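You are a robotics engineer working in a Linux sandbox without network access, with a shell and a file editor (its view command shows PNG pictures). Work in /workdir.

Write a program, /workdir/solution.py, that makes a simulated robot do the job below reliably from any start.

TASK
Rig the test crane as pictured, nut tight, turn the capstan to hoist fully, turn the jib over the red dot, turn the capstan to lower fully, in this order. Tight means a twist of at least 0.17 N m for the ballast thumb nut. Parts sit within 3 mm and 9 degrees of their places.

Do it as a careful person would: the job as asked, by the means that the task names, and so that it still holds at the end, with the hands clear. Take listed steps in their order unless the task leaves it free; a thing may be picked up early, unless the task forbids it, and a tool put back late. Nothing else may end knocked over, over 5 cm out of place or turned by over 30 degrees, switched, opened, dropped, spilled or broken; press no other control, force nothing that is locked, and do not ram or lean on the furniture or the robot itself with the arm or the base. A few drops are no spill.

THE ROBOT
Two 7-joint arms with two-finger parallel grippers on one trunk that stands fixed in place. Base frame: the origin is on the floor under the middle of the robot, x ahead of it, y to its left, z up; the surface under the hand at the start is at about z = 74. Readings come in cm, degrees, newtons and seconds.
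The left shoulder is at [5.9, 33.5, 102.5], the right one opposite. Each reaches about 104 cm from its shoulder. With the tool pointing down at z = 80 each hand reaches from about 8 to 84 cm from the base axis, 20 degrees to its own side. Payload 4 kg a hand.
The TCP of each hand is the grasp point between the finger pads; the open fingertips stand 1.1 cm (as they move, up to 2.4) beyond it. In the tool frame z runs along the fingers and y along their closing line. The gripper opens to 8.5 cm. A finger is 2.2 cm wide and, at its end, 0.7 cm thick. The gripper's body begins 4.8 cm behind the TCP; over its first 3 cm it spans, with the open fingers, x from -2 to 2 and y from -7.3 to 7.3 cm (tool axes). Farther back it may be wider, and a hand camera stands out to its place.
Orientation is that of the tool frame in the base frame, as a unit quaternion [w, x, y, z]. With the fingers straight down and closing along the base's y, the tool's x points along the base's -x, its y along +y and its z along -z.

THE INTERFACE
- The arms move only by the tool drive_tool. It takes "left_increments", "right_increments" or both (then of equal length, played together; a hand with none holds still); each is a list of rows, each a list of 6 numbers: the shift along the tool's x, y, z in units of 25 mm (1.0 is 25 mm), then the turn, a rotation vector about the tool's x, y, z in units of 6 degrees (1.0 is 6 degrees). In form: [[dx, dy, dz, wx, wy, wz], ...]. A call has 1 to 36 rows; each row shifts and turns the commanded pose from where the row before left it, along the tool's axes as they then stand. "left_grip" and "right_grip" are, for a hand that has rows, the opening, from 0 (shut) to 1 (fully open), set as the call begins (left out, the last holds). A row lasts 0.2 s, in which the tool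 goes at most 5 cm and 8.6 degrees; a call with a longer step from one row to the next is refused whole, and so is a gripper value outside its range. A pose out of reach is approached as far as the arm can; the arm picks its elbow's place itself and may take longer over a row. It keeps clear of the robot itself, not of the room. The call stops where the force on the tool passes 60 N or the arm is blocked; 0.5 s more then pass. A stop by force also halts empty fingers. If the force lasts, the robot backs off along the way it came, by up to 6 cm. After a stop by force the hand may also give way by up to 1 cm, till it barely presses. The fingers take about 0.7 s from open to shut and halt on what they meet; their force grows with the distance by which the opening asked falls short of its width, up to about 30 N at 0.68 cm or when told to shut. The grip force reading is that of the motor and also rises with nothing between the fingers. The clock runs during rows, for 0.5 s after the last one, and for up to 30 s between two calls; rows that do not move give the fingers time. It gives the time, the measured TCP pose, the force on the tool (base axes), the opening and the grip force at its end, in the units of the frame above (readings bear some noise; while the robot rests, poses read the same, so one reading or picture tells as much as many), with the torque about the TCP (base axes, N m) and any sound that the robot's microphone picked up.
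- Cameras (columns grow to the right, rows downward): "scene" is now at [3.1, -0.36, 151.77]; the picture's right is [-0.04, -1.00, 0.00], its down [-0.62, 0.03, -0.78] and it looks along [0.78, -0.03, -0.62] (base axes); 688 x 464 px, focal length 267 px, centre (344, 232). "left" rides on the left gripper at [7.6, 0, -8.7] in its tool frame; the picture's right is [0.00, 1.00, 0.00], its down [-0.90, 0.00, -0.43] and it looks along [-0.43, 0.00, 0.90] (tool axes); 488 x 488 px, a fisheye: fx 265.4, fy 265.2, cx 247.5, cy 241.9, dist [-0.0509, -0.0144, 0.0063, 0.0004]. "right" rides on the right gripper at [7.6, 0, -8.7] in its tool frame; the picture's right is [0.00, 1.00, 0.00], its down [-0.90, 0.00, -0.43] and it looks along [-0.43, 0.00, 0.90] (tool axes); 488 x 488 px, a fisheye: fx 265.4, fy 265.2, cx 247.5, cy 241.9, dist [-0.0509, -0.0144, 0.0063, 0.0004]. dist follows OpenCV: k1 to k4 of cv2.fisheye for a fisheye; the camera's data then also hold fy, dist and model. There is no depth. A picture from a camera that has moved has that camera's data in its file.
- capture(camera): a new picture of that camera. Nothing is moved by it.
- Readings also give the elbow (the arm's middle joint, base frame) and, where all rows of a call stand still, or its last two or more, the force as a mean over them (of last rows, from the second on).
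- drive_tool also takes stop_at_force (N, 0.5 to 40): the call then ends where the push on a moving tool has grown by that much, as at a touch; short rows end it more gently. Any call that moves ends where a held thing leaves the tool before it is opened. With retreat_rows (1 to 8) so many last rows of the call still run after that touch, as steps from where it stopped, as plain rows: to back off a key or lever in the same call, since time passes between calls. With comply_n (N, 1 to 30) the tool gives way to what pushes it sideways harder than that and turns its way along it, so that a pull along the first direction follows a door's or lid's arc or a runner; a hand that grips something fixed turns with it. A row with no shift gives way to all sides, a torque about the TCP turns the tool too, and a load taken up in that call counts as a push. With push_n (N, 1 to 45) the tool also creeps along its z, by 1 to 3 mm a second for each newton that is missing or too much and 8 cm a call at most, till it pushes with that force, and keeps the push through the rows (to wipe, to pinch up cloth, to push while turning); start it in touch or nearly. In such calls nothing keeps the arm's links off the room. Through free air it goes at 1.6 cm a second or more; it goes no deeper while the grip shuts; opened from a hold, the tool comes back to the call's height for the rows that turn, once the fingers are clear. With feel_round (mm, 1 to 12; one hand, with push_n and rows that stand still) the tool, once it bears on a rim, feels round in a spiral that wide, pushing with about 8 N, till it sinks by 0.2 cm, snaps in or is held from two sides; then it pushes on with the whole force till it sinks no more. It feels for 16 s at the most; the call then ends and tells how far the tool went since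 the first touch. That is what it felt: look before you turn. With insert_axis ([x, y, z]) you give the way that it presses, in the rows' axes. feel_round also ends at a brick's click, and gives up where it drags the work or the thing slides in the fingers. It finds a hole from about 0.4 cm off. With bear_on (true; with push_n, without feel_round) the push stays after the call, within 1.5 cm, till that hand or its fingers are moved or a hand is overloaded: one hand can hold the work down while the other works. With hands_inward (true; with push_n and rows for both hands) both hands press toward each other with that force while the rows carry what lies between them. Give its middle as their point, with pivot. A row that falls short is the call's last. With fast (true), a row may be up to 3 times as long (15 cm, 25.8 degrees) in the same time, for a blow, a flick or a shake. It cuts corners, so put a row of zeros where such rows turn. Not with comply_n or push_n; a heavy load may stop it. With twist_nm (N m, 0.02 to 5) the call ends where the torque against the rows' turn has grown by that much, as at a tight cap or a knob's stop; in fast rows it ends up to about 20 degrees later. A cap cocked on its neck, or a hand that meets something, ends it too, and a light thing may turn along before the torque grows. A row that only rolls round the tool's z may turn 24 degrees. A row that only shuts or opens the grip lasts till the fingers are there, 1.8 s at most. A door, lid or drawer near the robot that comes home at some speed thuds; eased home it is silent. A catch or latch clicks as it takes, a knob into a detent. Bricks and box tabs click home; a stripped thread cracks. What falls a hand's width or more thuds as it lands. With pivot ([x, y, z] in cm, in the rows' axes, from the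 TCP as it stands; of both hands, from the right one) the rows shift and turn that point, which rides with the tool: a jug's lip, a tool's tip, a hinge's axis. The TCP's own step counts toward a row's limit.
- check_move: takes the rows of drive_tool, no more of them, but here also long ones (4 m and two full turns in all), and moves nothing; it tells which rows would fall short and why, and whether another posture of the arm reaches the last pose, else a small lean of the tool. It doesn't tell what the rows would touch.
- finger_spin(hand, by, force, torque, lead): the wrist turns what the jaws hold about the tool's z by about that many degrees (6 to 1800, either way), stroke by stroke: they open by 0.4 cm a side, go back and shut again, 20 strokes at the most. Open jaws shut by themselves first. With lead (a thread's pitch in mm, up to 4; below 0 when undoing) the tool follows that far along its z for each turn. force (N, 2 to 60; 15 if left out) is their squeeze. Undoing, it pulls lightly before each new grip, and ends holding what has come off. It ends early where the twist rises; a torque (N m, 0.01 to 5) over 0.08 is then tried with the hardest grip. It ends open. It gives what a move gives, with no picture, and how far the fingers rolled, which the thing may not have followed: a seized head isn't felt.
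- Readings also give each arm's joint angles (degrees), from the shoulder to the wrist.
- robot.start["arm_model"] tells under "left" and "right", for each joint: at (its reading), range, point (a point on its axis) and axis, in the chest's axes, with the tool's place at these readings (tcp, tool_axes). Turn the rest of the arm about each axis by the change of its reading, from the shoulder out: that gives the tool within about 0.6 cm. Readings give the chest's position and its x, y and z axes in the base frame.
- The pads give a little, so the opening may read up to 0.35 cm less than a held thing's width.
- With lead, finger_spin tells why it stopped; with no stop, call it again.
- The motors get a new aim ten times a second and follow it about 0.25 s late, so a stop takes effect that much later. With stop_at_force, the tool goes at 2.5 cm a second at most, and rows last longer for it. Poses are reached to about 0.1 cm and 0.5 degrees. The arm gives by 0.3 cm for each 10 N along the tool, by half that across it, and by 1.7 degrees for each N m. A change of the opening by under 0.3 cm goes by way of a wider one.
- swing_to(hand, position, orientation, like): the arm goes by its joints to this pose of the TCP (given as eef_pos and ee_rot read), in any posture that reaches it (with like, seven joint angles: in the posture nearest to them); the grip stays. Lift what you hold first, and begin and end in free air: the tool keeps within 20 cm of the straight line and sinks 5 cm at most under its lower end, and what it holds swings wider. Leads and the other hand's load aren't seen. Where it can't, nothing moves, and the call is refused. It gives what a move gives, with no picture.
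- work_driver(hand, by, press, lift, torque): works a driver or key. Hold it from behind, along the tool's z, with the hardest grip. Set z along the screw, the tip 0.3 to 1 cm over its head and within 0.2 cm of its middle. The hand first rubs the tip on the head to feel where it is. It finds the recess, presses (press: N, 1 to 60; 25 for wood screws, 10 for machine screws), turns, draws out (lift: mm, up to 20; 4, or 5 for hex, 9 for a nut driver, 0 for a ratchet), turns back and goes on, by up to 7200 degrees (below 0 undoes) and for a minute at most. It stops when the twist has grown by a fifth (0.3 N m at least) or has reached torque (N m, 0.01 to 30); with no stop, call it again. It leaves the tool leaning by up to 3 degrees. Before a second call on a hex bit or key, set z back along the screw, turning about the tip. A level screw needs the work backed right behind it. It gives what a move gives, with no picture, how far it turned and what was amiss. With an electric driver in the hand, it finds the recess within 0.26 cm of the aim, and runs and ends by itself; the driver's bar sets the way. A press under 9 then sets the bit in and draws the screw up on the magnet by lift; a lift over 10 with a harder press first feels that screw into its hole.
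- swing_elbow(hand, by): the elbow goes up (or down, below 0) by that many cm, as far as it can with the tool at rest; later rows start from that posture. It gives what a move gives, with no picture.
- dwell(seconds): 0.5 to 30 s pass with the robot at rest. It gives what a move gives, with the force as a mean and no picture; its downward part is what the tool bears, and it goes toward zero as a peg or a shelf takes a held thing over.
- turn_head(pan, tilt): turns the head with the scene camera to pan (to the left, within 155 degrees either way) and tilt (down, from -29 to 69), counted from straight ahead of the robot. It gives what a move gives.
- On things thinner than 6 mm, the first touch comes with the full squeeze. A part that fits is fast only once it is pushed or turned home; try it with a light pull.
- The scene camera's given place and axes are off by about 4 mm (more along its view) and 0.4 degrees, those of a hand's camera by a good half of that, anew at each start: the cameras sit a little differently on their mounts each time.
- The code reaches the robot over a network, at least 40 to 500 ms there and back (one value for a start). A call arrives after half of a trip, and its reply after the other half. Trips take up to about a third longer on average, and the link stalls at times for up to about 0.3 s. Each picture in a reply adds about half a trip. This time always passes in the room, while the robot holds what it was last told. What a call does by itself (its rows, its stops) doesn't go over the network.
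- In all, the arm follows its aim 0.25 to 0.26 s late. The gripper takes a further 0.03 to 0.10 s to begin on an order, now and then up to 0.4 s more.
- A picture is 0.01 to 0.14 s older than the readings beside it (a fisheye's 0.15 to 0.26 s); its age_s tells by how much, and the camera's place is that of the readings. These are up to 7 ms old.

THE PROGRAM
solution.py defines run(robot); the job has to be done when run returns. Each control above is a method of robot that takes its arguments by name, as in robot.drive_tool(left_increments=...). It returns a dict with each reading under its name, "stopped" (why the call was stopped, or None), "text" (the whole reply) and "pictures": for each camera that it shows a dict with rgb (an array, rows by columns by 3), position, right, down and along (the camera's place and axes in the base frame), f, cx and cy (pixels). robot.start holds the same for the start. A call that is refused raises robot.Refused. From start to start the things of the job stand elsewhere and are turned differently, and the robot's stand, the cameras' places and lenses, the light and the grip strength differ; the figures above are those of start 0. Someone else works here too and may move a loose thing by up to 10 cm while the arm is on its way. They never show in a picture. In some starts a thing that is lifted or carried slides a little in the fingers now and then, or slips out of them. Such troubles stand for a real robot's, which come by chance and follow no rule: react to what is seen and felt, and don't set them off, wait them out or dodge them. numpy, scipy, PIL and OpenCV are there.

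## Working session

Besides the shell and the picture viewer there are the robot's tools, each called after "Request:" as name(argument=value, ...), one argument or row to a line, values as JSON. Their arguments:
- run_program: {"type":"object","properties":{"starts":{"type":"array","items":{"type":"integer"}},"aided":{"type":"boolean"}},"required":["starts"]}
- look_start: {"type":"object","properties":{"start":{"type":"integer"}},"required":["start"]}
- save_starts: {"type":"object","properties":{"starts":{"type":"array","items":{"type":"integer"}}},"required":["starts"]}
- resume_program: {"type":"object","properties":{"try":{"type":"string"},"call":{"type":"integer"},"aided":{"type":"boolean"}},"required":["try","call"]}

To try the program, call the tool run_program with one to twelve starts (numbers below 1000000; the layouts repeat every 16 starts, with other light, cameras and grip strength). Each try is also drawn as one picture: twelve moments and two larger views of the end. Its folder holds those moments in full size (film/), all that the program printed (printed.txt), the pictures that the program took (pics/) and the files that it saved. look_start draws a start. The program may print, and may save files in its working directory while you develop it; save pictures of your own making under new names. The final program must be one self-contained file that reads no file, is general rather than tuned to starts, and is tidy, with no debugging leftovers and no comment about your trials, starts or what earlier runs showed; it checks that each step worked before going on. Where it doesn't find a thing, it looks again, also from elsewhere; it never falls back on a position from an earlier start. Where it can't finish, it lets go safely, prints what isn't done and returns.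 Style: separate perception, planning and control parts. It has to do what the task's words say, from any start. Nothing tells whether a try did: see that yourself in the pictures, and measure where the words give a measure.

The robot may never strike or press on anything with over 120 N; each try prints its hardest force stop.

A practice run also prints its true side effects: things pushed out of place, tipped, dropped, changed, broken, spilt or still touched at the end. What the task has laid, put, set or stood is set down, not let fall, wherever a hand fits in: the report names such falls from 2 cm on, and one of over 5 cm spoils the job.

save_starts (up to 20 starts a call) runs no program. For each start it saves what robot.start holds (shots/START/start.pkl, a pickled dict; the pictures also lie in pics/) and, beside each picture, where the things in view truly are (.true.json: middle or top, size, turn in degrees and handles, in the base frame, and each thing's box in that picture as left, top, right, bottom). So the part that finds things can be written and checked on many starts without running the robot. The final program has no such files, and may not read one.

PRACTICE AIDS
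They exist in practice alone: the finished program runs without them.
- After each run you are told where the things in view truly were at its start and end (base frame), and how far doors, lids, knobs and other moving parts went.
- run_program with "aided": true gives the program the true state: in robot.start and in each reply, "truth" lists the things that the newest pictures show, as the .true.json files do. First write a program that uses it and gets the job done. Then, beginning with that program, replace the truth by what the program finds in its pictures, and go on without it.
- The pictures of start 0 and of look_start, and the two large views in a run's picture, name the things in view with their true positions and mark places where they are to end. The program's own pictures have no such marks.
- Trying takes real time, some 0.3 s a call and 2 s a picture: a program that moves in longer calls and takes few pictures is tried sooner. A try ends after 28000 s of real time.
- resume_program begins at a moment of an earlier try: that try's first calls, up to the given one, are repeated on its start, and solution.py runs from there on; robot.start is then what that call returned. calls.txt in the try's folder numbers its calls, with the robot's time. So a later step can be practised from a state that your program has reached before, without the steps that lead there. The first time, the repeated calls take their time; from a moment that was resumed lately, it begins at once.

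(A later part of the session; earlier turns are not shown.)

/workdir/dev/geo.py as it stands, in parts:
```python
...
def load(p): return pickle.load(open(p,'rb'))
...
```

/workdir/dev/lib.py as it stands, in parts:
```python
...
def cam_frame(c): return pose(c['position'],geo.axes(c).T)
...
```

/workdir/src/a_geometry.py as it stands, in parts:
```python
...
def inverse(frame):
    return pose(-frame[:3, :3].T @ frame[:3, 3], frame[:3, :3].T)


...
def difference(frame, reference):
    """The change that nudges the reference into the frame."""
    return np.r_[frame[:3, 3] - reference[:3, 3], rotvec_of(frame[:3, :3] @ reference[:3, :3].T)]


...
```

View /workdir/pics/a.png

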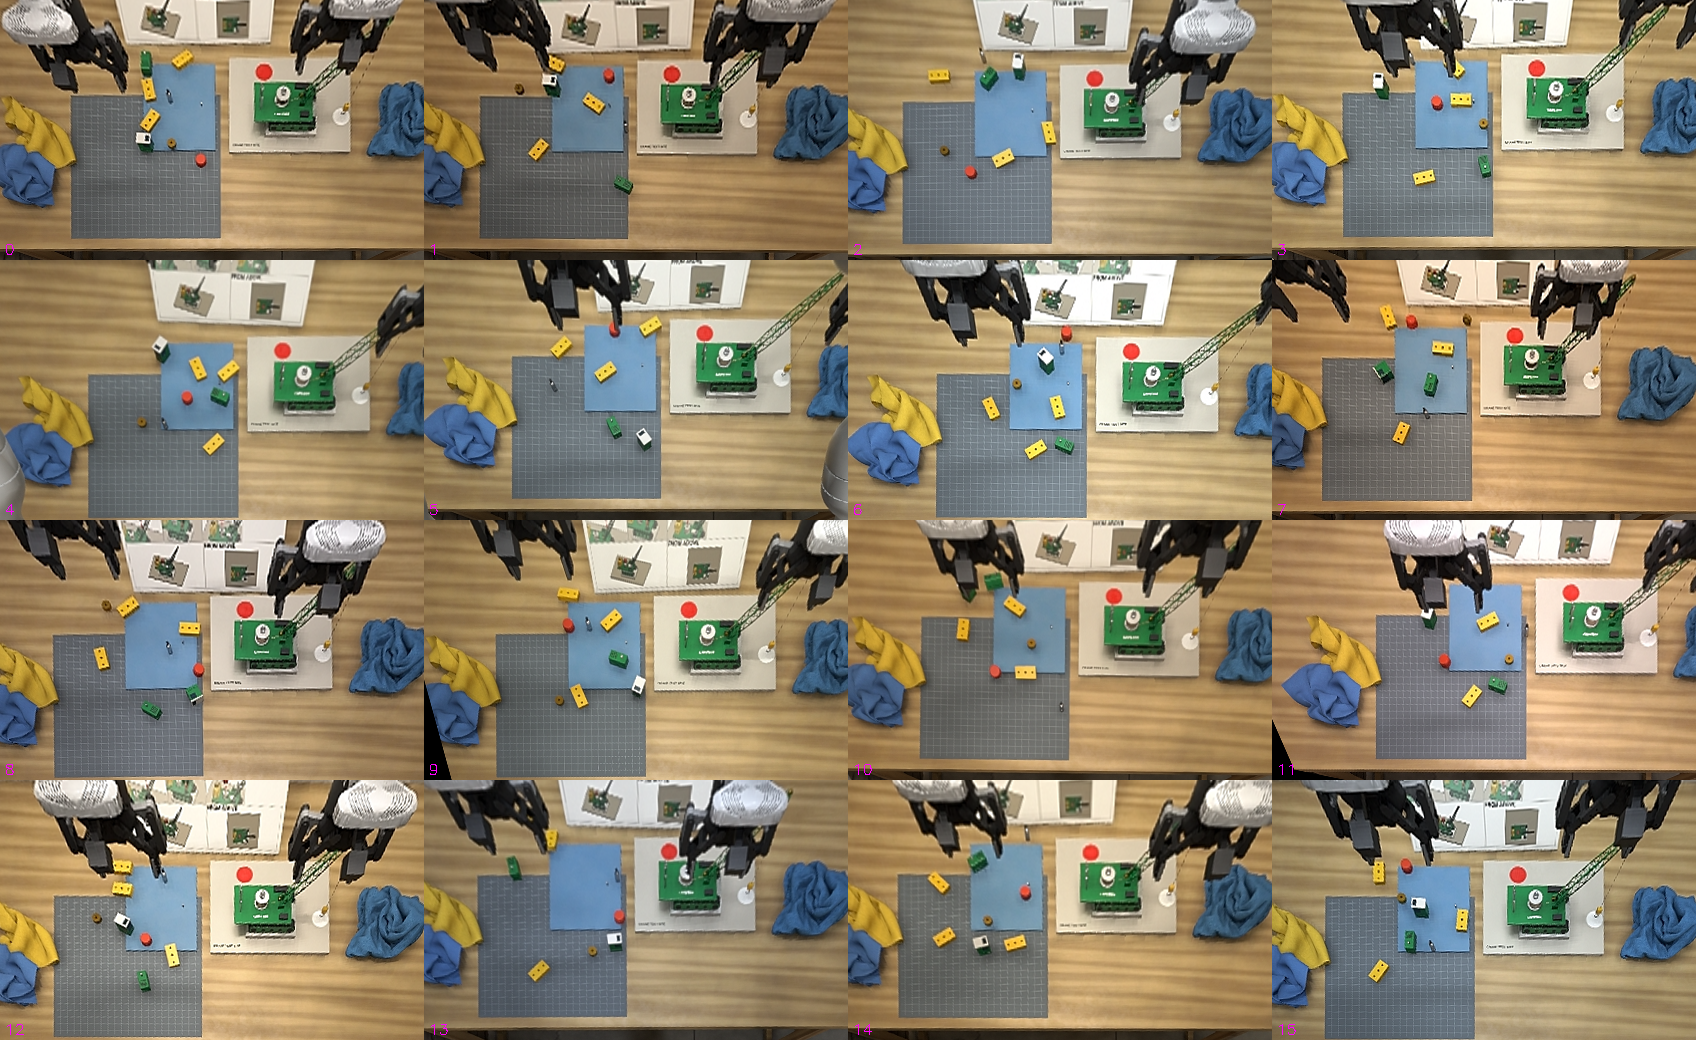

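```bash
cd /workdir; cat > dev/tmp.py <<'E'
import json,pickle,numpy as np
for s in range(16):
    T={}
    for c in ['scene','left','right']:
        for t in json.load(open(f'shots/{s}/pics/000_{c}.true.json'))['things']:
            T[(t['name'],tuple(t['centre']))]=t
    T=list(T.values())
    P=[t for t in T if t['name']=='jib'][0]['pivot']
    out=[];oth=[]
    for t in sorted(T,key=lambda t:t['name']):
        n=t['name']
        k={'ballast slab':'S','ballast thumb nut':'N','engine hood':'H','exhaust stack':'X','crane cab':'C','capstan knob':'K'}.get(n)
        if k: out.append('%s(%.0f,%.0f%s)'%(k,*t['centre'][:2],' t%d'%t['tilt'] if t['tilt'] else ''))
        elif n not in('capstan','jib','hoist rope','hook block','crane test site','crane parts board'): oth.append('%s(%.0f,%.0f,%.0f)'%(n[-8:],*t['centre']))
    print(s,P[:2],' '.join(out),'|',' '.join(oth))
E
python dev/tmp.py
```

```text
0 [62.5, -17.5] S(70,23) S(79,13 t10) S(61,23) N(55,16) K(50,8) C(54,24) H(77,24) X(68,17) | ch towel(44,59,76)  t-shirt(60,-52,77) w duster(58,56,76)
1 [62.5, -12.5] S(54,34) S(67,18) S(78,29) N(71,39) K(75,13) C(71,29) H(43,9) X(60,8) | 
2 [62.5, -12.5] S(77,40) S(60,8 t13) S(52,21 t10) N(55,39) K(48,31) C(78,16) H(75,25) X(82,27) | ch towel(44,64,76) w duster(58,61,76)
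3 [62.5, -17.5] S(45,22) S(66,12) S(76,14) N(60,5) K(66,18) C(70,34) H(48,5) X(78,26) |  t-shirt(60,-52,77)
4 [57.5, -22.5] S(44,5) S(65,9) S(64,0) N(50,25) K(57,12) C(70,19) H(57,3) X(49,18) |  t-shirt(56,-56,77) leaflet(89,-0,87)
5 [62.5, -22.5] S(64,14) S(72,27) S(77,1) N(82,27) K(76,11) C(44,2) H(48,11) X(60,29) |  t-shirt(60,-56,77)
6 [57.5, -22.5] S(54,25) S(54,6) S(42,12) N(61,18) K(76,4) C(66,9) H(43,4) X(71,5) |  t-shirt(56,-56,77)
7 [62.5, -12.5] S(47,28) S(72,16) S(81,32) N(80,9 t90) K(79,25 t17) C(64,33 t89) H(61,19) X(53,20) |  t-shirt(60,-46,77) w duster(58,61,76)
8 [57.5, -12.5] S(57,37) S(65,11) S(71,29) N(72,35) K(53,8 t20) C(46,10 t89) H(42,22) X(59,17) |  t-shirt(56,-46,77)
9 [57.5, -17.5] S(75,25 t9) S(46,22 t6) S(67,12) N(45,27) K(66,24) C(48,4 t12) H(56,10) X(66,18) |  t-shirt(56,-52,77)
10 [62.5, -17.5] S(72,19) S(66,34) S(53,15 t19) N(61,14) K(53,24 t21) C(76,32) H(79,25 t17) X(43,5) | 
11 [62.5, -27.5] S(67,4) S(46,8) S(86,17) N(56,-2) K(56,16 t15) C(68,20) H(49,1) X(64,-7) |  t-shirt(60,-62,77)
12 [57.5, -12.5] S(72,31 t9) S(66,31 t9) S(47,16 t7) N(58,38) K(51,24) C(55,30) H(39,24) X(69,18) |  t-shirt(56,-46,77)
13 [62.5, -12.5] S(41,33) S(79,29 t10) S(87,36) N(47,17) K(56,9) C(49,11) H(71,40) X(68,10) | 
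14 [62.5, -12.5] S(49,17) S(51,38) S(67,39) N(55,25) K(64,14) C(48,26) H(72,27) X(80,13) |  t-shirt(60,-46,77)
15 [57.5, -12.5] S(71,35) S(42,35) S(57,11) N(63,28) K(73,27) C(60,23) H(50,26) X(49,20) | 
```

```bash
cd /workdir; cat runs/0*/printed.txt | grep -o 'j7 [-0-9.]* .*' | sed 's/^j7 [-0-9.]* //' | sed 's/[-0-9.]\+/N/g' | sort | uniq -c | sort -rn | head -40 | cut -c1-420; grep -n -A60 '=====NUT' runs/011_start4/printed.txt | cut -c1-260 | head -70
```

```text
   1004 
     56 stopped in row N (right hand): TOUCH
     48 right hand out of reach, approached as far as the arm can: row N (row N: joint N at its end (N is at the shoulder); short by N cm and N degrees)
     25 right hand out of reach, approached as far as the arm can: row N (row N: joint N, N at its end (N is at the shoulder); short by N cm and N degrees)
     24 stopped in row N (right hand): the force on the tool changed by as much as was asked; the commanded pose now lies on the row's line, as far along as the tool got
     12 the right tool went since the first touch: [N, N, N]
     12 fingers rolled: N|strokes: N
     10 stopped in row N (left hand): TOUCH
      8 fingers rolled: N|strokes: N|stopped: the jaws are shut, and hold nothing
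      6 the right tool went since the first touch: [N, N, N]|stopped in row N (right hand): it sank and bears again, or is held from two sides; the commanded pose is now the measured one
      6 stopped in row N (left hand): the force on the tool changed by as much as was asked; the commanded pose now lies on the row's line, as far along as the tool got
      3 stopped in row N (right hand): the held thing left the tool; the commanded pose is now the measured one
      2 heard: snap|stopped in row N (right hand): TOUCH
      2 heard: snap
      2 fingers rolled: N|strokes: N|stopped: the twist at the wrist rose to the torque asked for
      1 stopped in row N (left hand): the held thing left the tool; the commanded pose is now the measured one
      1 heard: thud
136:=====NUT
137-   truth {'name': 'ballast thumb nut', 'centre': [57.5, -13.5, 85.6], 'yaw': -73.0, 'tilt': 0}
138-147.5 r push 3 {} [57.49, -13.63, 87.68] err [0.0, 0.0, 0.0, 0.0, 0.0, 0.0] F [0.6, 0.9, 5.2] M [-0.02, 0.06, 0.03] w 2.35 j7 48.5 
139-   truth {'name': 'ballast thumb nut', 'centre': [57.5, -13.5, 85.6], 'yaw': -73.0, 'tilt': 0}
140-149.7 r roll [57.38, -13.55, 87.63] err [-0.11, 0.08, -0.05, 0.34, 0.13, -60.19] F [-2.3, 0.4, 2.7] M [-0.04, 0.0, 0.02] w 2.35 j7 -2.7 
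141-   truth {'name': 'ballast thumb nut', 'centre': [57.5, -13.5, 85.6], 'yaw': -133.0, 'tilt': 0}
142-151.9 r roll [57.4, -13.44, 87.62] err [-0.09, 0.19, -0.06, 0.44, 0.1, -120.34] F [-1.0, 4.2, 0.0] M [0.0, 0.01, 0.03] w 2.35 j7 -53.8 
143-   truth {'name': 'ballast thumb nut', 'centre': [57.5, -13.5, 85.6], 'yaw': 167.0, 'tilt': 0}
144-154.1 r roll [57.48, -13.4, 87.61] err [-0.01, 0.23, -0.07, -0.89, -0.64, 180.0] F [0.2, 3.7, 2.4] M [0.05, 0.06, 0.02] w 2.35 j7 -104.1 
145-   truth {'name': 'ballast thumb nut', 'centre': [57.5, -13.5, 85.6], 'yaw': 107.0, 'tilt': 0}
146-155.2 r grip [57.52, -13.61, 87.4] err [0.03, 0.02, -0.28, -1.02, -0.0, 179.84] F [0.0, -0.1, 0.6] M [0.01, 0.04, -0.01] w 3.25 j7 -104.3 
147-160.3 r go [57.44, -13.55, 87.41] err [-0.08, 0.06, 0.01, -0.0, 0.32, 0.32] F [-0.8, -0.3, -0.2] M [-0.02, -0.01, 0.01] w 3.25 j7 50.0 
148-168.4 r spin [57.41, -13.47, 87.46] err [-0.11, 0.14, 0.06, 0.29, 0.29, -120.16] F [-0.2, -0.2, 0.0] M [-0.01, -0.02, 0.02] w 3.58 j7 -49.4 fingers rolled: 120.0|strokes: 2
149-   truth {'name': 'ballast thumb nut', 'centre': [57.5, -13.5, 85.6], 'yaw': -13.0, 'tilt': 0}
150-199.4 r spin [57.47, -13.46, 87.45] err [-0.05, 0.15, 0.05, 0.2, 0.59, -119.8] F [-0.1, -0.1, -0.5] M [0.02, 0.02, -0.01] w 3.58 j7 -47.4 fingers rolled: 360.0|strokes: 4
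151-   truth {'name': 'ballast thumb nut', 'centre': [57.5, -13.5, 85.5], 'yaw': -14.0, 'tilt': 0}
152-231.0 r spin [57.49, -13.52, 87.32] err [-0.03, 0.09, -0.08, 0.49, 0.69, -120.27] F [0.2, 0.2, -0.1] M [-0.01, -0.05, -0.01] w 3.58 j7 -47.0 fingers rolled: 360.0|strokes: 4
153-   truth {'name': 'ballast thumb nut', 'centre': [57.5, -13.5, 85.4], 'yaw': -15.0, 'tilt': 0}
154-262.8 r spin [57.51, -13.54, 87.27] err [-0.01, 0.07, -0.13, 0.39, 0.98, -120.13] F [1.4, 0.1, -0.5] M [0.0, -0.02, 0.0] w 3.58 j7 -46.2 fingers rolled: 360.0|strokes: 4
155-   truth {'name': 'ballast thumb nut', 'centre': [57.5, -13.5, 85.3], 'yaw': -15.0, 'tilt': 0}
156-294.3 r spin [57.47, -13.54, 87.17] err [-0.05, 0.07, -0.23, 1.08, 1.08, -120.74] F [0.3, 0.3, 0.1] M [-0.03, 0.01, -0.01] w 3.58 j7 -46.4 fingers rolled: 360.0|strokes: 4
157-   truth {'name': 'ballast thumb nut', 'centre': [57.5, -13.5, 85.2], 'yaw': -15.0, 'tilt': 0}
158-326.4 r spin [57.38, -13.52, 87.13] err [-0.14, 0.09, -0.27, 1.18, 1.57, -120.62] F [0.4, 0.1, 0.1] M [0.01, -0.01, -0.01] w 3.58 j7 -45.8 fingers rolled: 360.0|strokes: 4
159-   truth {'name': 'ballast thumb nut', 'centre': [57.5, -13.5, 85.1], 'yaw': -16.0, 'tilt': 0}
160-340.6 r spin [57.49, -13.52, 87.08] err [-0.03, 0.09, -0.32, 0.22, -2.24, 154.92] F [-0.9, -0.1, -0.5] M [-0.01, 0.02, -0.04] w 3.58 j7 -118.0 fingers rolled: 67.0|strokes: 3|stopped: the twist at the wrist rose to the torque asked for
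161-   truth {'name': 'ballast thumb nut', 'centre': [57.4, -13.5, 85.0], 'yaw': -101.0, 'tilt': 0}
162-341.4 r grip [57.5, -13.52, 87.08] err [0.01, 0.0, 0.0, 0.0, 0.0, 0.0] F [-0.7, -0.1, 0.3] M [0.03, 0.01, -0.01] w 3.58 j7 -118.0 
163-342.4 r go [57.34, -13.42, 90.96] err [-0.15, 0.1, 0.08, -0.04, -0.16, -0.0] F [-0.2, 0.4, 0.7] M [0.01, 0.01, -0.03] w 3.58 j7 -119.4 
164-   truth {'name': 'ballast thumb nut', 'centre': [57.4, -13.5, 85.0], 'yaw': -101.0, 'tilt': 0}
165-347.0 r go [44.14, -26.03, 97.92] err [0.14, -0.03, -0.08, 0.06, -0.22, 0.02] F [-0.9, 0.6, 0.3] M [0.02, -0.02, 0.0] w 3.58 j7 19.8 
166-===== engine hood
167-349.6 l go [57.06, 2.7, 89.9] err [0.16, -0.1, -0.1, 0.0, 0.16, 0.16] F [-0.9, -0.1, 0.2] M [0.0, 0.0, 0.02] w 7.14 j7 66.3 
168-   truth {'name': 'engine hood', 'centre': [56.9, 2.8, 76.2], 'yaw': -114.0, 'tilt': 0}
169-352.2 l go [56.9, 2.89, 81.66] err [0.0, 0.09, 0.23, -0.05, -0.22, 0.1] F [0.2, 0.5, 0.4] M [-0.01, -0.01, -0.03] w 7.14 j7 10.5 
170-353.0 l settle [56.88, 2.9, 81.63] err [-0.02, 0.06, -0.03, -0.03, -0.13, -0.05] F [-0.2, 0.2, 0.3] M [-0.02, -0.03, 0.0] w 7.14 j7 10.6 
171-353.7 l settle [56.77, 2.82, 81.53] err [-0.12, -0.02, -0.1, -0.0, -0.02, -0.01] F [0.0, 0.2, 1.2] M [0.02, 0.02, -0.02] w 7.14 j7 10.5 
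172-354.5 l settle [56.87, 2.81, 81.56] err [0.02, 0.0, 0.03, 0.1, 0.49, -0.01] F [0.0, 0.1, 0.7] M [-0.01, 0.0, -0.03] w 7.14 j7 10.4 
173-354.5 l settled [56.87, 2.81, 81.56] err [-0.03, 0.01, 4.13, 0.1, 0.45, -0.01] F [0.0, 0.1, 0.7] M [-0.01, 0.0, -0.03] w 7.14 j7 10.4 
174-355.6 l go [56.95, 2.88, 77.41] err [0.05, 0.08, -0.02, -0.05, -0.22, -0.01] F [-0.1, -0.1, 0.0] M [-0.02, -0.02, -0.03] w 7.14 j7 11.5 
175-357.3 l grip [56.94, 2.87, 77.45] err [0.04, 0.07, 0.02, -0.05, -0.22, -0.01] F [0.0, -0.9, 0.0] M [0.01, 0.01, 0.01] w 5.0 j7 11.5 
176-358.5 l go [56.93, 2.65, 83.34] err [0.03, -0.15, -0.09, -0.05, -0.22, -0.01] F [0.1, -1.3, 0.6] M [-0.01, 0.0, -0.01] w 5.0 j7 10.1 
177-S yaw 179.98658338118508
178-360.6 l go [38.36, -10.34, 78.44] err [-0.15, 0.08, 0.09, 0.07, 0.11, -0.44] F [0.6, 0.7, 0.1] M [0.01, 0.05, 0.02] w 5.0 j7 -28.3 
179-362.4 l go [38.51, -10.43, 76.85] err [0.0, -0.01, 0.6, 0.18, 0.22, 0.01] F [-0.2, 0.1, 0.4] M [-0.02, -0.01, 0.0] w 5.0 j7 -28.3 stopped in row 6 (left hand): TOUCH
180-363.4 l grip [38.51, -10.43, 76.85] err [0.0, 0.0, 0.0, 0.0, 0.0, 0.0] F [-0.1, -0.4, -0.3] M [0.04, 0.0, 0.01] w 6.75 j7 -28.2 
181-367.5 l go [39.7, 36.28, 95.77] err [-0.3, 0.28, -0.23, -0.11, -0.11, 0.34] F [-0.2, 1.0, 0.0] M [-0.03, 0.03, -0.01] w 6.75 j7 19.9 
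182-369.2 r go [38.4, -10.35, 90.3] err [-0.1, 0.15, 0.3, -0.11, -0.23, -0.11] F [-0.4, -0.8, 0.0] M [0.01, 0.0, 0.01] w 7.17 j7 -35.4 
183-   truth {'name': 'engine hood', 'centre': [38.5, -10.4, 75.6], 'yaw': -90.0, 'tilt': 0}
184-370.7 r go [38.49, -10.41, 80.75] err [-0.01, -0.01, -0.08, -0.0, 0.34, -0.11] F [-0.8, 0.5, 0.8] M [0.02, -0.03, 0.04] w 7.17 j7 -34.8 
185-370.7 r settled [38.49, -10.41, 80.75] err [-0.01, -0.01, 3.92, -0.0, 0.34, -0.11] F [-0.8, 0.5, 0.8] M [0.02, -0.03, 0.04] w 7.17 j7 -34.8 
186-371.6 r go [38.47, -10.47, 76.59] err [-0.03, -0.07, -0.24, 0.34, -0.23, 0.46] F [0.0, -0.3, 0.0] M [0.02, 0.01, 0.0] w 7.17 j7 -34.2 
187-373.3 r grip [38.45, -10.47, 76.61] err [-0.05, -0.07, -0.22, 0.34, -0.23, 0.46] F [-0.3, 0.6, -0.6] M [0.03, 0.01, 0.01] w 5.0 j7 -34.2 
188-374.7 r go [38.6, -10.36, 82.86] err [0.1, 0.04, 0.03, -0.11, -0.23, -0.11] F [0.4, -0.3, 0.3] M [0.03, 0.02, -0.01] w 5.0 j7 -35.0 
189-375.6 r go [38.62, -10.45, 91.71] err [0.02, -0.09, -0.15, 0.0, 0.0, 0.0] F [1.3, -0.1, 0.1] M [-0.02, 0.03, 0.02] w 5.0 j7 -34.9 
190-378.0 r go [61.41, -24.35, 84.7] err [0.11, 0.15, 0.26, -0.11, 0.34, -0.11] F [0.1, 0.5, -0.6] M [-0.01, 0.0, 0.01] w 5.0 j7 -7.4 
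191-378.7 r settle [61.39, -24.45, 84.56] err [0.05, -0.01, -0.14, -0.07, 0.32, -0.07] F [-0.1, -0.3, -0.4] M [0.01, -0.04, 0.01] w 5.0 j7 -7.3 
192-379.5 r settle [61.3, -24.54, 84.61] err [-0.04, -0.06, 0.05, -0.07, -0.41, -0.07] F [0.4, -0.2, 0.1] M [-0.01, 0.01, 0.0] w 5.0 j7 -7.3 
193-379.5 r settled [61.3, -24.54, 84.61] err [0.0, -0.04, 1.32, -0.11, -0.23, -0.11] F [0.4, -0.2, 0.1] M [-0.01, 0.01, 0.0] w 5.0 j7 -7.3 
194-   truth {'name': 'engine hood', 'centre': [61.3, -24.5, 83.6], 'yaw': -90.0, 'tilt': 0}
195-379.5 r settled [61.3, -24.54, 84.61] err [0.0, 0.0, 1.32, -0.11, -0.23, -0.0] F [0.4, -0.2, 0.1] M [-0.01, 0.01, 0.0] w 5.0 j7 -7.3 
196-   truth {'name': 'engine hood', 'centre': [61.3, -24.5, 83.6], 'yaw': -90.0, 'tilt': 0}
```

```bash
cd /workdir; export OMP_NUM_THREADS=1 OPENBLAS_NUM_THREADS=1; cat > dev/tmp.py <<'E'
exec(open('/workdir/dev/lib.py').read())
np.set_printoptions(suppress=True,linewidth=150)
for run in ['runs/011_start4','runs/011_start20','runs/011_start52']:
    D=[]
    for f in sorted(glob.glob(run+'/R*.pkl')):
        d=geo.load(f)
        D.append(difference(inverse(d['tool'])@cam_frame(d),NOMINAL_MOUNT))
    D=np.array(D);print(run,len(D),D.mean(0).round(3),D.std(0).round(3))
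print({k:v for k,v in d.items() if k not in('rgb','truth')})
s=pickle.load(open('shots/0/start.pkl','rb'));print({k:v for k,v in s.items() if k not in('pictures','text','arm_model')});print(s['arm_model']['right'])
E
python dev/tmp.py
```

```text
runs/011_start4 31 [-0.095  0.009 -0.073 -0.011 -0.013 -0.025] [0.084 0.08  0.024 0.048 0.043 0.037]
runs/011_start20 1 [ 0.02   0.097 -0.066 -0.018  0.112 -0.069] [0. 0. 0. 0. 0. 0.]
runs/011_start52 31 [-0.031 -0.048 -0.049  0.013  0.055  0.068] [0.06  0.057 0.02  0.075 0.075 0.049]
{'position': array([56.54, 20.07, 98.51]), 'right': array([ 0.9999,  0.0043, -0.0091]), 'down': array([ 0.0078, -0.9018,  0.4322]), 'along': array([-0.0064, -0.4323, -0.9018]), 'f': 265.4, 'cx': 247.5, 'cy': 241.9, 'fy': 265.2, 'dist': array([-0.0509, -0.0144,  0.0063,  0.0004]), 'model': 'fisheye', 'age_s': 0.206, 'tool': array([[-0.0070937 ,  0.99989412, -0.01270513, 56.51      ],
       [ 0.99996604,  0.00703976, -0.00428499, 12.38      ],
       [-0.00419509, -0.0127351 , -0.99991011, 89.78      ],
       [ 0.        ,  0.        ,  0.        ,  1.        ]]), 'width': 5.21}
{'stopped': None, 'clock': 0.0, 'left_eef_pos': [48.3, 24.9, 101.65], 'left_ee_rot': [0.0, 0.0, 1.0, 0.0], 'left_contact_force': [0.9, -0.5, 0.3], 'left_wrist_torque': [-0.03, 0.02, -0.04], 'left_gripper_width': 8.54, 'left_gripper_force': 0.1, 'left_joint angles': [-7.4, 20.4, -25.3, 89.2, 9.0, 72.4, 160.7], 'left_elbow': [20.25, 35.36, 142.09], 'right_eef_pos': [51.22, -18.11, 102.04], 'right_ee_rot': [0.0, 0.0, 1.0, 0.0], 'right_contact_force': [-0.3, 0.1, -0.8], 'right_wrist_torque': [-0.03, -0.02, -0.03], 'right_gripper_width': 8.5, 'right_gripper_force': 0.0, 'right_joint angles': [-9.3, 31.0, -46.0, 79.3, 22.2, 78.9, 143.1], 'right_elbow': [26.87, -37.31, 138.59], 'chest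 position': [0.02, -0.01, 102.48], 'chest axes': [[1.0, 0.0, 0.0], [0.0, 1.0, 0.0], [0.0, 0.0, 1.0]], 'head pan, tilt': [-2.3, 38.4]}
{'at': [-9.25, 31.0, -46.02, 79.3, 22.19, 78.91, 143.15], 'range': [[-175.0, 175.0], [-126.0, 126.0], [-175.0, 175.0], [2.0, 145.0], [-175.0, 175.0], [-117.0, 117.0], [-175.0, 175.0]], 'point': [[6.0, -33.0, -12.84], [5.91, -33.53, 0.0], [16.5, -35.9, 18.03], [26.88, -37.14, 36.3], [42.93, -24.38, 32.53], [51.24, -18.13, 30.5], [51.23, -18.11, 13.75]], 'axis': [[0.0, 0.0, 1.0], [0.1607, 0.987, 0.0], [-0.5083, 0.0828, -0.8572], [-0.4972, 0.7845, 0.3706], [-0.7853, -0.5885, 0.1922], [-0.5997, 0.8002, -0.0001], [-0.0001, 0.0, 1.0]], 'slides': [False, False, False, False, False, False, False], 'tcp': [51.23, -18.11, -0.45], 'tool_axes': [[-1.0, 0.0, -0.0001], [0.0, 1.0, 0.0], [0.0001, 0.0, -1.0]]}
```

```bash
cd /workdir; export OMP_NUM_THREADS=1 OPENBLAS_NUM_THREADS=1; cat > dev/tmp.py <<'E'
exec(open('/workdir/dev/lib.py').read())
np.set_printoptions(suppress=True,linewidth=150)
for run in ['runs/011_start4','runs/011_start52']:
    D=[]
    for f in sorted(glob.glob(run+'/R*.pkl')):
        d=geo.load(f)
        D.append(difference(d['tool'],cam_frame(d)@inverse(NOMINAL_MOUNT)))
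    D=np.array(D);print(run,len(D),D.mean(0).round(3),D.std(0).round(3))
E
python dev/tmp.py; sed -n '196,420p' runs/011_start4/printed.txt | grep -v "settle\| l go\| l grip" | cut -c1-200 | awk 'NR<=30 || /=====/ || /turn/ || /capstan/ || /push/ || /down/' | head -90; grep -h -o "stopped.*" runs/011*/calls.txt | sort | uniq -c | head; head -5 runs/011_start4/calls.txt
```

```text
runs/011_start4 31 [ 0.135  0.069 -0.075  0.022 -0.021 -0.026] [0.025 0.016 0.022 0.041 0.043 0.037]
runs/011_start52 31 [ 0.037 -0.089 -0.042 -0.047  0.091  0.068] [0.029 0.03  0.021 0.043 0.045 0.049]
   truth {'name': 'engine hood', 'centre': [61.3, -24.5, 83.6], 'yaw': -90.0, 'tilt': 0}
381.1 r down [61.2, -24.55, 83.9] err [-0.1, -0.01, 1.01, 0.0, 0.11, -0.0] F [-0.1, 0.1, 0.1] M [-0.01, 0.02, -0.01] w 5.0 j7 -7.3 stopped in row 5 (right hand): TOUCH
381.1 r vs target [61.2, -24.55, 83.9] err [-0.1, -0.01, 0.61, -0.11, -0.11, -0.0] F [-0.1, 0.1, 0.1] M [-0.01, 0.02, -0.01] w 5.0 j7 -7.3 stopped in row 5 (right hand): TOUCH
   truth {'name': 'engine hood', 'centre': [61.3, -24.5, 82.9], 'yaw': -90.0, 'tilt': 0}
382.6 r push 5 {} [61.25, -24.5, 83.32] err [0.05, 0.05, -0.58, 0.23, -0.23, 0.12] F [2.3, 2.4, 2.6] M [0.05, 0.1, -0.02] w 5.0 j7 -7.0 heard: snap
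382.6 r vs target [61.25, -24.5, 83.32] err [-0.05, 0.04, 0.03, 0.11, -0.34, 0.11] F [2.3, 2.4, 2.6] M [0.05, 0.1, -0.02] w 5.0 j7 -7.0 heard: snap
   truth {'name': 'engine hood', 'centre': [61.3, -24.5, 82.3], 'yaw': -90.0, 'tilt': 0}
384.1 r push 10 {} [61.25, -24.5, 83.32] err [0.0, 0.0, 0.0, 0.0, 0.0, 0.0] F [-0.7, 0.6, 9.8] M [0.03, 0.12, -0.02] w 5.0 j7 -7.0 
384.1 r vs target [61.25, -24.5, 83.32] err [-0.05, 0.04, 0.03, 0.11, -0.34, 0.11] F [-0.7, 0.6, 9.8] M [0.03, 0.12, -0.02] w 5.0 j7 -7.0 
   truth {'name': 'engine hood', 'centre': [61.3, -24.5, 82.3], 'yaw': -90.0, 'tilt': 0}
385.5 r push 15 {} [61.25, -24.5, 83.32] err [0.0, 0.0, 0.0, 0.0, 0.0, -0.11] F [-2.2, 0.8, 14.5] M [0.03, 0.06, 0.02] w 5.0 j7 -7.0 
385.5 r vs target [61.25, -24.5, 83.32] err [-0.05, 0.04, 0.03, 0.11, -0.34, -0.0] F [-2.2, 0.8, 14.5] M [0.03, 0.06, 0.02] w 5.0 j7 -7.0 
   truth {'name': 'engine hood', 'centre': [61.3, -24.5, 82.3], 'yaw': -90.0, 'tilt': 0}
386.9 r push 20 {} [61.25, -24.48, 83.32] err [0.0, 0.02, 0.0, 0.11, -0.23, 0.11] F [-5.3, 0.9, 21.7] M [0.05, 0.1, 0.0] w 5.0 j7 -7.0 
386.9 r vs target [61.25, -24.48, 83.32] err [-0.05, 0.06, 0.03, 0.23, -0.57, 0.11] F [-5.3, 0.9, 21.7] M [0.05, 0.1, 0.0] w 5.0 j7 -7.0 
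   truth {'name': 'engine hood', 'centre': [61.3, -24.5, 82.3], 'yaw': -90.0, 'tilt': 0}
388.4 r push 28 {} [61.25, -24.46, 83.32] err [0.0, 0.02, 0.0, -0.0, -0.12, 0.23] F [-9.2, 0.8, 28.6] M [0.01, 0.18, 0.12] w 5.0 j7 -6.8 
388.4 r vs target [61.25, -24.46, 83.32] err [-0.05, 0.08, 0.03, 0.23, -0.69, 0.34] F [-9.2, 0.8, 28.6] M [0.01, 0.18, 0.12] w 5.0 j7 -6.8 
   truth {'name': 'engine hood', 'centre': [61.3, -24.5, 82.3], 'yaw': -90.0, 'tilt': 0}
390.2 r grip [61.25, -24.48, 83.31] err [0.0, -0.02, -0.01, 0.0, 0.0, 0.0] F [-0.8, 0.0, 0.4] M [0.01, 0.0, -0.02] w 6.21 j7 -6.8 
391.2 r go [61.33, -24.64, 85.58] err [0.08, -0.18, -1.49, -0.0, 0.46, 0.12] F [-0.2, 0.0, -0.1] M [0.02, -0.02, 0.03] w 6.21 j7 -6.6 
   truth {'name': 'engine hood', 'centre': [61.3, -24.5, 82.3], 'yaw': -90.0, 'tilt': 0}
393.1 r go [43.77, -25.95, 97.79] err [-0.23, 0.05, -0.21, -0.36, 0.02, -0.45] F [0.1, 0.3, -0.1] M [-0.06, -0.01, 0.0] w 6.21 j7 17.0 
===== exhaust stack
396.0 r go [49.29, 18.62, 89.98] err [0.19, 0.12, -0.02, 0.11, 0.23, -0.0] F [0.1, 0.3, 0.9] M [-0.05, 0.0, 0.01] w 3.52 j7 -50.3 
   truth {'name': 'exhaust stack', 'centre': [49.1, 18.5, 76.5], 'yaw': -149.0, 'tilt': 0}
397.3 r go [49.04, 18.42, 82.32] err [-0.06, -0.08, 0.33, 0.11, 0.23, -0.0] F [-0.3, 0.5, -0.3] M [0.02, 0.0, -0.02] w 3.52 j7 -50.4 
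400.7 r go [49.13, 18.49, 77.79] err [0.03, -0.01, -0.2, -0.34, 0.23, -0.0] F [0.5, 0.5, 0.2] M [0.0, -0.01, -0.01] w 3.52 j7 -50.5 
401.9 r grip [49.15, 18.53, 77.88] err [0.05, 0.03, -0.11, -0.34, 0.23, -0.0] F [-0.2, -0.5, 0.5] M [-0.03, 0.05, 0.03] w 1.29 j7 -50.5 
403.2 r go [48.92, 18.51, 84.08] err [-0.18, 0.01, 0.09, 0.0, -0.11, -0.0] F [-0.1, 0.2, -0.3] M [0.02, 0.0, 0.01] w 1.29 j7 -50.6 
414.1 r down [61.25, -25.74, 86.36] err [-0.07, 0.01, 0.35, 0.11, -0.0, 0.0] F [1.1, 0.4, 0.2] M [0.01, 0.03, 0.0] w 1.29 j7 -7.9 stopped in row 5 (right hand): TOUCH
415.6 r push 5 {} [61.26, -25.74, 86.35] err [0.01, 0.0, -0.01, -0.0, -0.11, -0.0] F [-1.7, -0.2, 5.1] M [-0.03, 0.09, 0.02] w 1.29 j7 -7.9 
417.0 r push 10 {} [61.29, -25.72, 86.35] err [0.03, 0.02, 0.0, 0.0, 0.11, 0.0] F [-0.9, -0.8, 10.6] M [-0.01, 0.08, -0.01] w 1.29 j7 -7.9 
418.4 r push 15 {} [61.37, -25.67, 86.35] err [0.08, 0.05, 0.0, 0.11, -0.11, 0.0] F [-3.1, 0.4, 14.5] M [0.01, 0.12, -0.01] w 1.29 j7 -7.8 
419.9 r push 20 {} [61.42, -25.64, 86.32] err [0.05, 0.03, -0.03, -0.0, -0.11, -0.0] F [-1.9, -0.9, 19.0] M [-0.04, 0.12, 0.01] w 1.29 j7 -7.9 
421.4 r push 28 {} [61.58, -25.57, 86.29] err [0.16, 0.07, -0.03, 0.11, -0.34, 0.11] F [-3.4, 0.3, 27.8] M [0.02, 0.19, 0.0] w 1.29 j7 -7.9 
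===== crane cab
467.3 r down [53.82, -25.28, 86.02] err [0.01, -0.02, 1.81, -0.12, 0.11, -0.11] F [0.0, -0.1, 0.5] M [-0.03, 0.03, -0.01] w 3.84 j7 144.2 stopped in row 3 (right hand): TOUCH
468.7 r push 5 {} [53.84, -25.3, 86.01] err [0.02, -0.02, -0.01, 0.12, -0.23, -0.0] F [-0.3, 0.9, 4.8] M [0.01, -0.03, 0.0] w 3.84 j7 144.3 
470.2 r push 10 {} [53.88, -25.28, 86.03] err [0.04, 0.02, 0.02, -0.46, -0.34, -0.0] F [-1.7, 0.2, 9.4] M [0.11, -0.03, 0.03] w 3.84 j7 143.8 
471.6 r push 15 {} [53.94, -25.31, 86.0] err [0.06, -0.03, -0.03, 0.0, 0.0, 0.0] F [-2.5, 0.5, 15.6] M [0.06, -0.04, -0.02] w 3.84 j7 143.7 
473.0 r push 20 {} [53.98, -25.28, 85.98] err [0.04, 0.03, -0.02, 0.0, -0.34, 0.0] F [-3.3, -0.3, 20.1] M [0.08, -0.09, 0.05] w 3.84 j7 143.6 
474.5 r push 28 {} [54.05, -25.3, 85.97] err [0.07, -0.02, -0.01, 0.0, -0.34, 0.0] F [-5.1, -1.8, 28.4] M [0.03, -0.12, 0.04] w 3.84 j7 143.4 
===== capstan knob
   truth {'name': 'capstan knob', 'centre': [56.9, 12.2, 75.5], 'yaw': -86.0, 'tilt': 0}
   truth {'name': 'capstan knob', 'centre': [57.5, -19.0, 86.1], 'yaw': -86.0, 'tilt': 1}
   truth {'name': 'capstan knob', 'centre': [57.5, -19.1, 86.1], 'yaw': -86.0, 'tilt': 1}
498.7 r down [57.48, -19.22, 87.52] err [-0.03, -0.01, 1.23, -0.08, 0.08, 0.0] F [-0.5, -0.2, 1.7] M [-0.01, 0.06, -0.01] w 2.99 j7 60.8 stopped in row 4 (right hand): TOUCH
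   truth {'name': 'capstan knob', 'centre': [57.5, -19.1, 85.7], 'yaw': -86.0, 'tilt': 1}
500.2 r push 5 {} [57.49, -19.2, 87.51] err [0.01, 0.02, -0.01, 0.0, -0.16, -0.0] F [0.5, -1.3, 5.2] M [-0.04, 0.1, -0.01] w 2.99 j7 60.7 
   truth {'name': 'capstan knob', 'centre': [57.5, -19.1, 85.7], 'yaw': -86.0, 'tilt': 1}
501.6 r push 10 {} [57.52, -19.18, 87.5] err [0.03, 0.02, -0.01, 0.0, 0.0, 0.0] F [-0.5, -0.5, 9.7] M [-0.05, 0.17, 0.02] w 2.99 j7 60.7 
   truth {'name': 'capstan knob', 'centre': [57.5, -19.1, 85.7], 'yaw': -86.0, 'tilt': 1}
503.0 r push 15 {} [57.58, -19.09, 87.38] err [0.06, 0.09, -0.12, 0.0, 0.0, 0.0] F [-1.3, -0.3, 14.9] M [-0.06, 0.17, -0.01] w 2.99 j7 60.7 
   truth {'name': 'capstan knob', 'centre': [57.6, -19.0, 85.6], 'yaw': -85.0, 'tilt': 3}
504.5 r push 20 {} [57.69, -18.9, 87.11] err [0.11, 0.19, -0.27, 0.08, -0.24, -0.0] F [-1.0, 1.6, 16.0] M [-0.04, 0.29, -0.04] w 2.99 j7 60.6 
   truth {'name': 'capstan knob', 'centre': [57.7, -18.7, 85.5], 'yaw': -84.0, 'tilt': 16}
505.9 r push 28 {} [57.82, -18.88, 87.09] err [0.13, 0.02, -0.02, 0.0, -0.16, -0.0] F [-1.1, 1.4, 28.4] M [-0.14, 0.43, -0.05] w 2.99 j7 60.4 
   truth {'name': 'capstan knob', 'centre': [57.8, -18.7, 85.5], 'yaw': -84.0, 'tilt': 16}
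=====CAPSTAN
   truth {'name': 'capstan', 'centre': [56.5, -19.6, 82.1], 'now': 0.4}
514.6 r turn [57.35, -20.4, 85.65] err [-0.16, -1.26, 0.28, -1.09, -0.53, -60.0] F [-5.7, -15.7, 9.4] M [-0.1, 0.11, 0.16] w 1.37 j7 94.5 
   truth {'name': 'capstan', 'centre': [56.6, -19.6, 82.1], 'now': 59.2}
516.2 r turn [56.54, -20.3, 85.68] err [-0.97, -1.16, 0.31, -2.75, -0.68, -119.72] F [-22.3, -15.1, 13.8] M [-0.19, 0.27, 0.16] w 1.37 j7 43.9 
   truth {'name': 'capstan', 'centre': [56.8, -19.3, 82.1], 'now': 119.3}
517.9 r turn [56.07, -19.44, 85.66] err [-1.44, -0.3, 0.29, -3.44, -1.09, -179.59] F [-24.6, -6.9, 10.0] M [-0.14, 0.02, -0.05] w 1.37 j7 -6.5 
   truth {'name': 'capstan', 'centre': [57.2, -19.2, 82.1], 'now': 180.3}
519.5 r turn [56.86, -18.44, 85.64] err [-0.65, 0.7, 0.27, 1.48, -0.07, 120.4] F [-10.5, 7.7, 8.0] M [0.12, 0.26, 0.0] w 1.37 j7 -56.7 
   truth {'name': 'capstan', 'centre': [57.5, -19.2, 82.1], 'now': 240.0}
521.1 r turn [57.69, -18.26, 85.65] err [0.18, 0.88, 0.28, 0.45, -0.83, 60.83] F [4.8, 11.0, 4.3] M [0.25, 0.06, 0.13] w 1.37 j7 -107.0 
   truth {'name': 'capstan', 'centre': [57.4, -19.2, 82.1], 'now': 300.0}
523.6 r turn [57.73, -19.14, 85.63] err [0.22, 0.0, 0.26, -0.03, -0.42, 0.38] F [3.3, -0.8, 5.8] M [-0.09, -0.03, 0.1] w 1.37 j7 -158.2 
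   truth {'name': 'capstan', 'centre': [57.4, -19.2, 82.1], 'now': 300.0}
   truth {'name': 'capstan', 'centre': [57.4, -19.2, 82.1], 'now': 300.0}
=====SLEW
1 3.1 s drive_tool
2 8.0 s drive_tool
3 10.2 s drive_tool
4 10.2 s capture
5 12.2 s drive_tool
```

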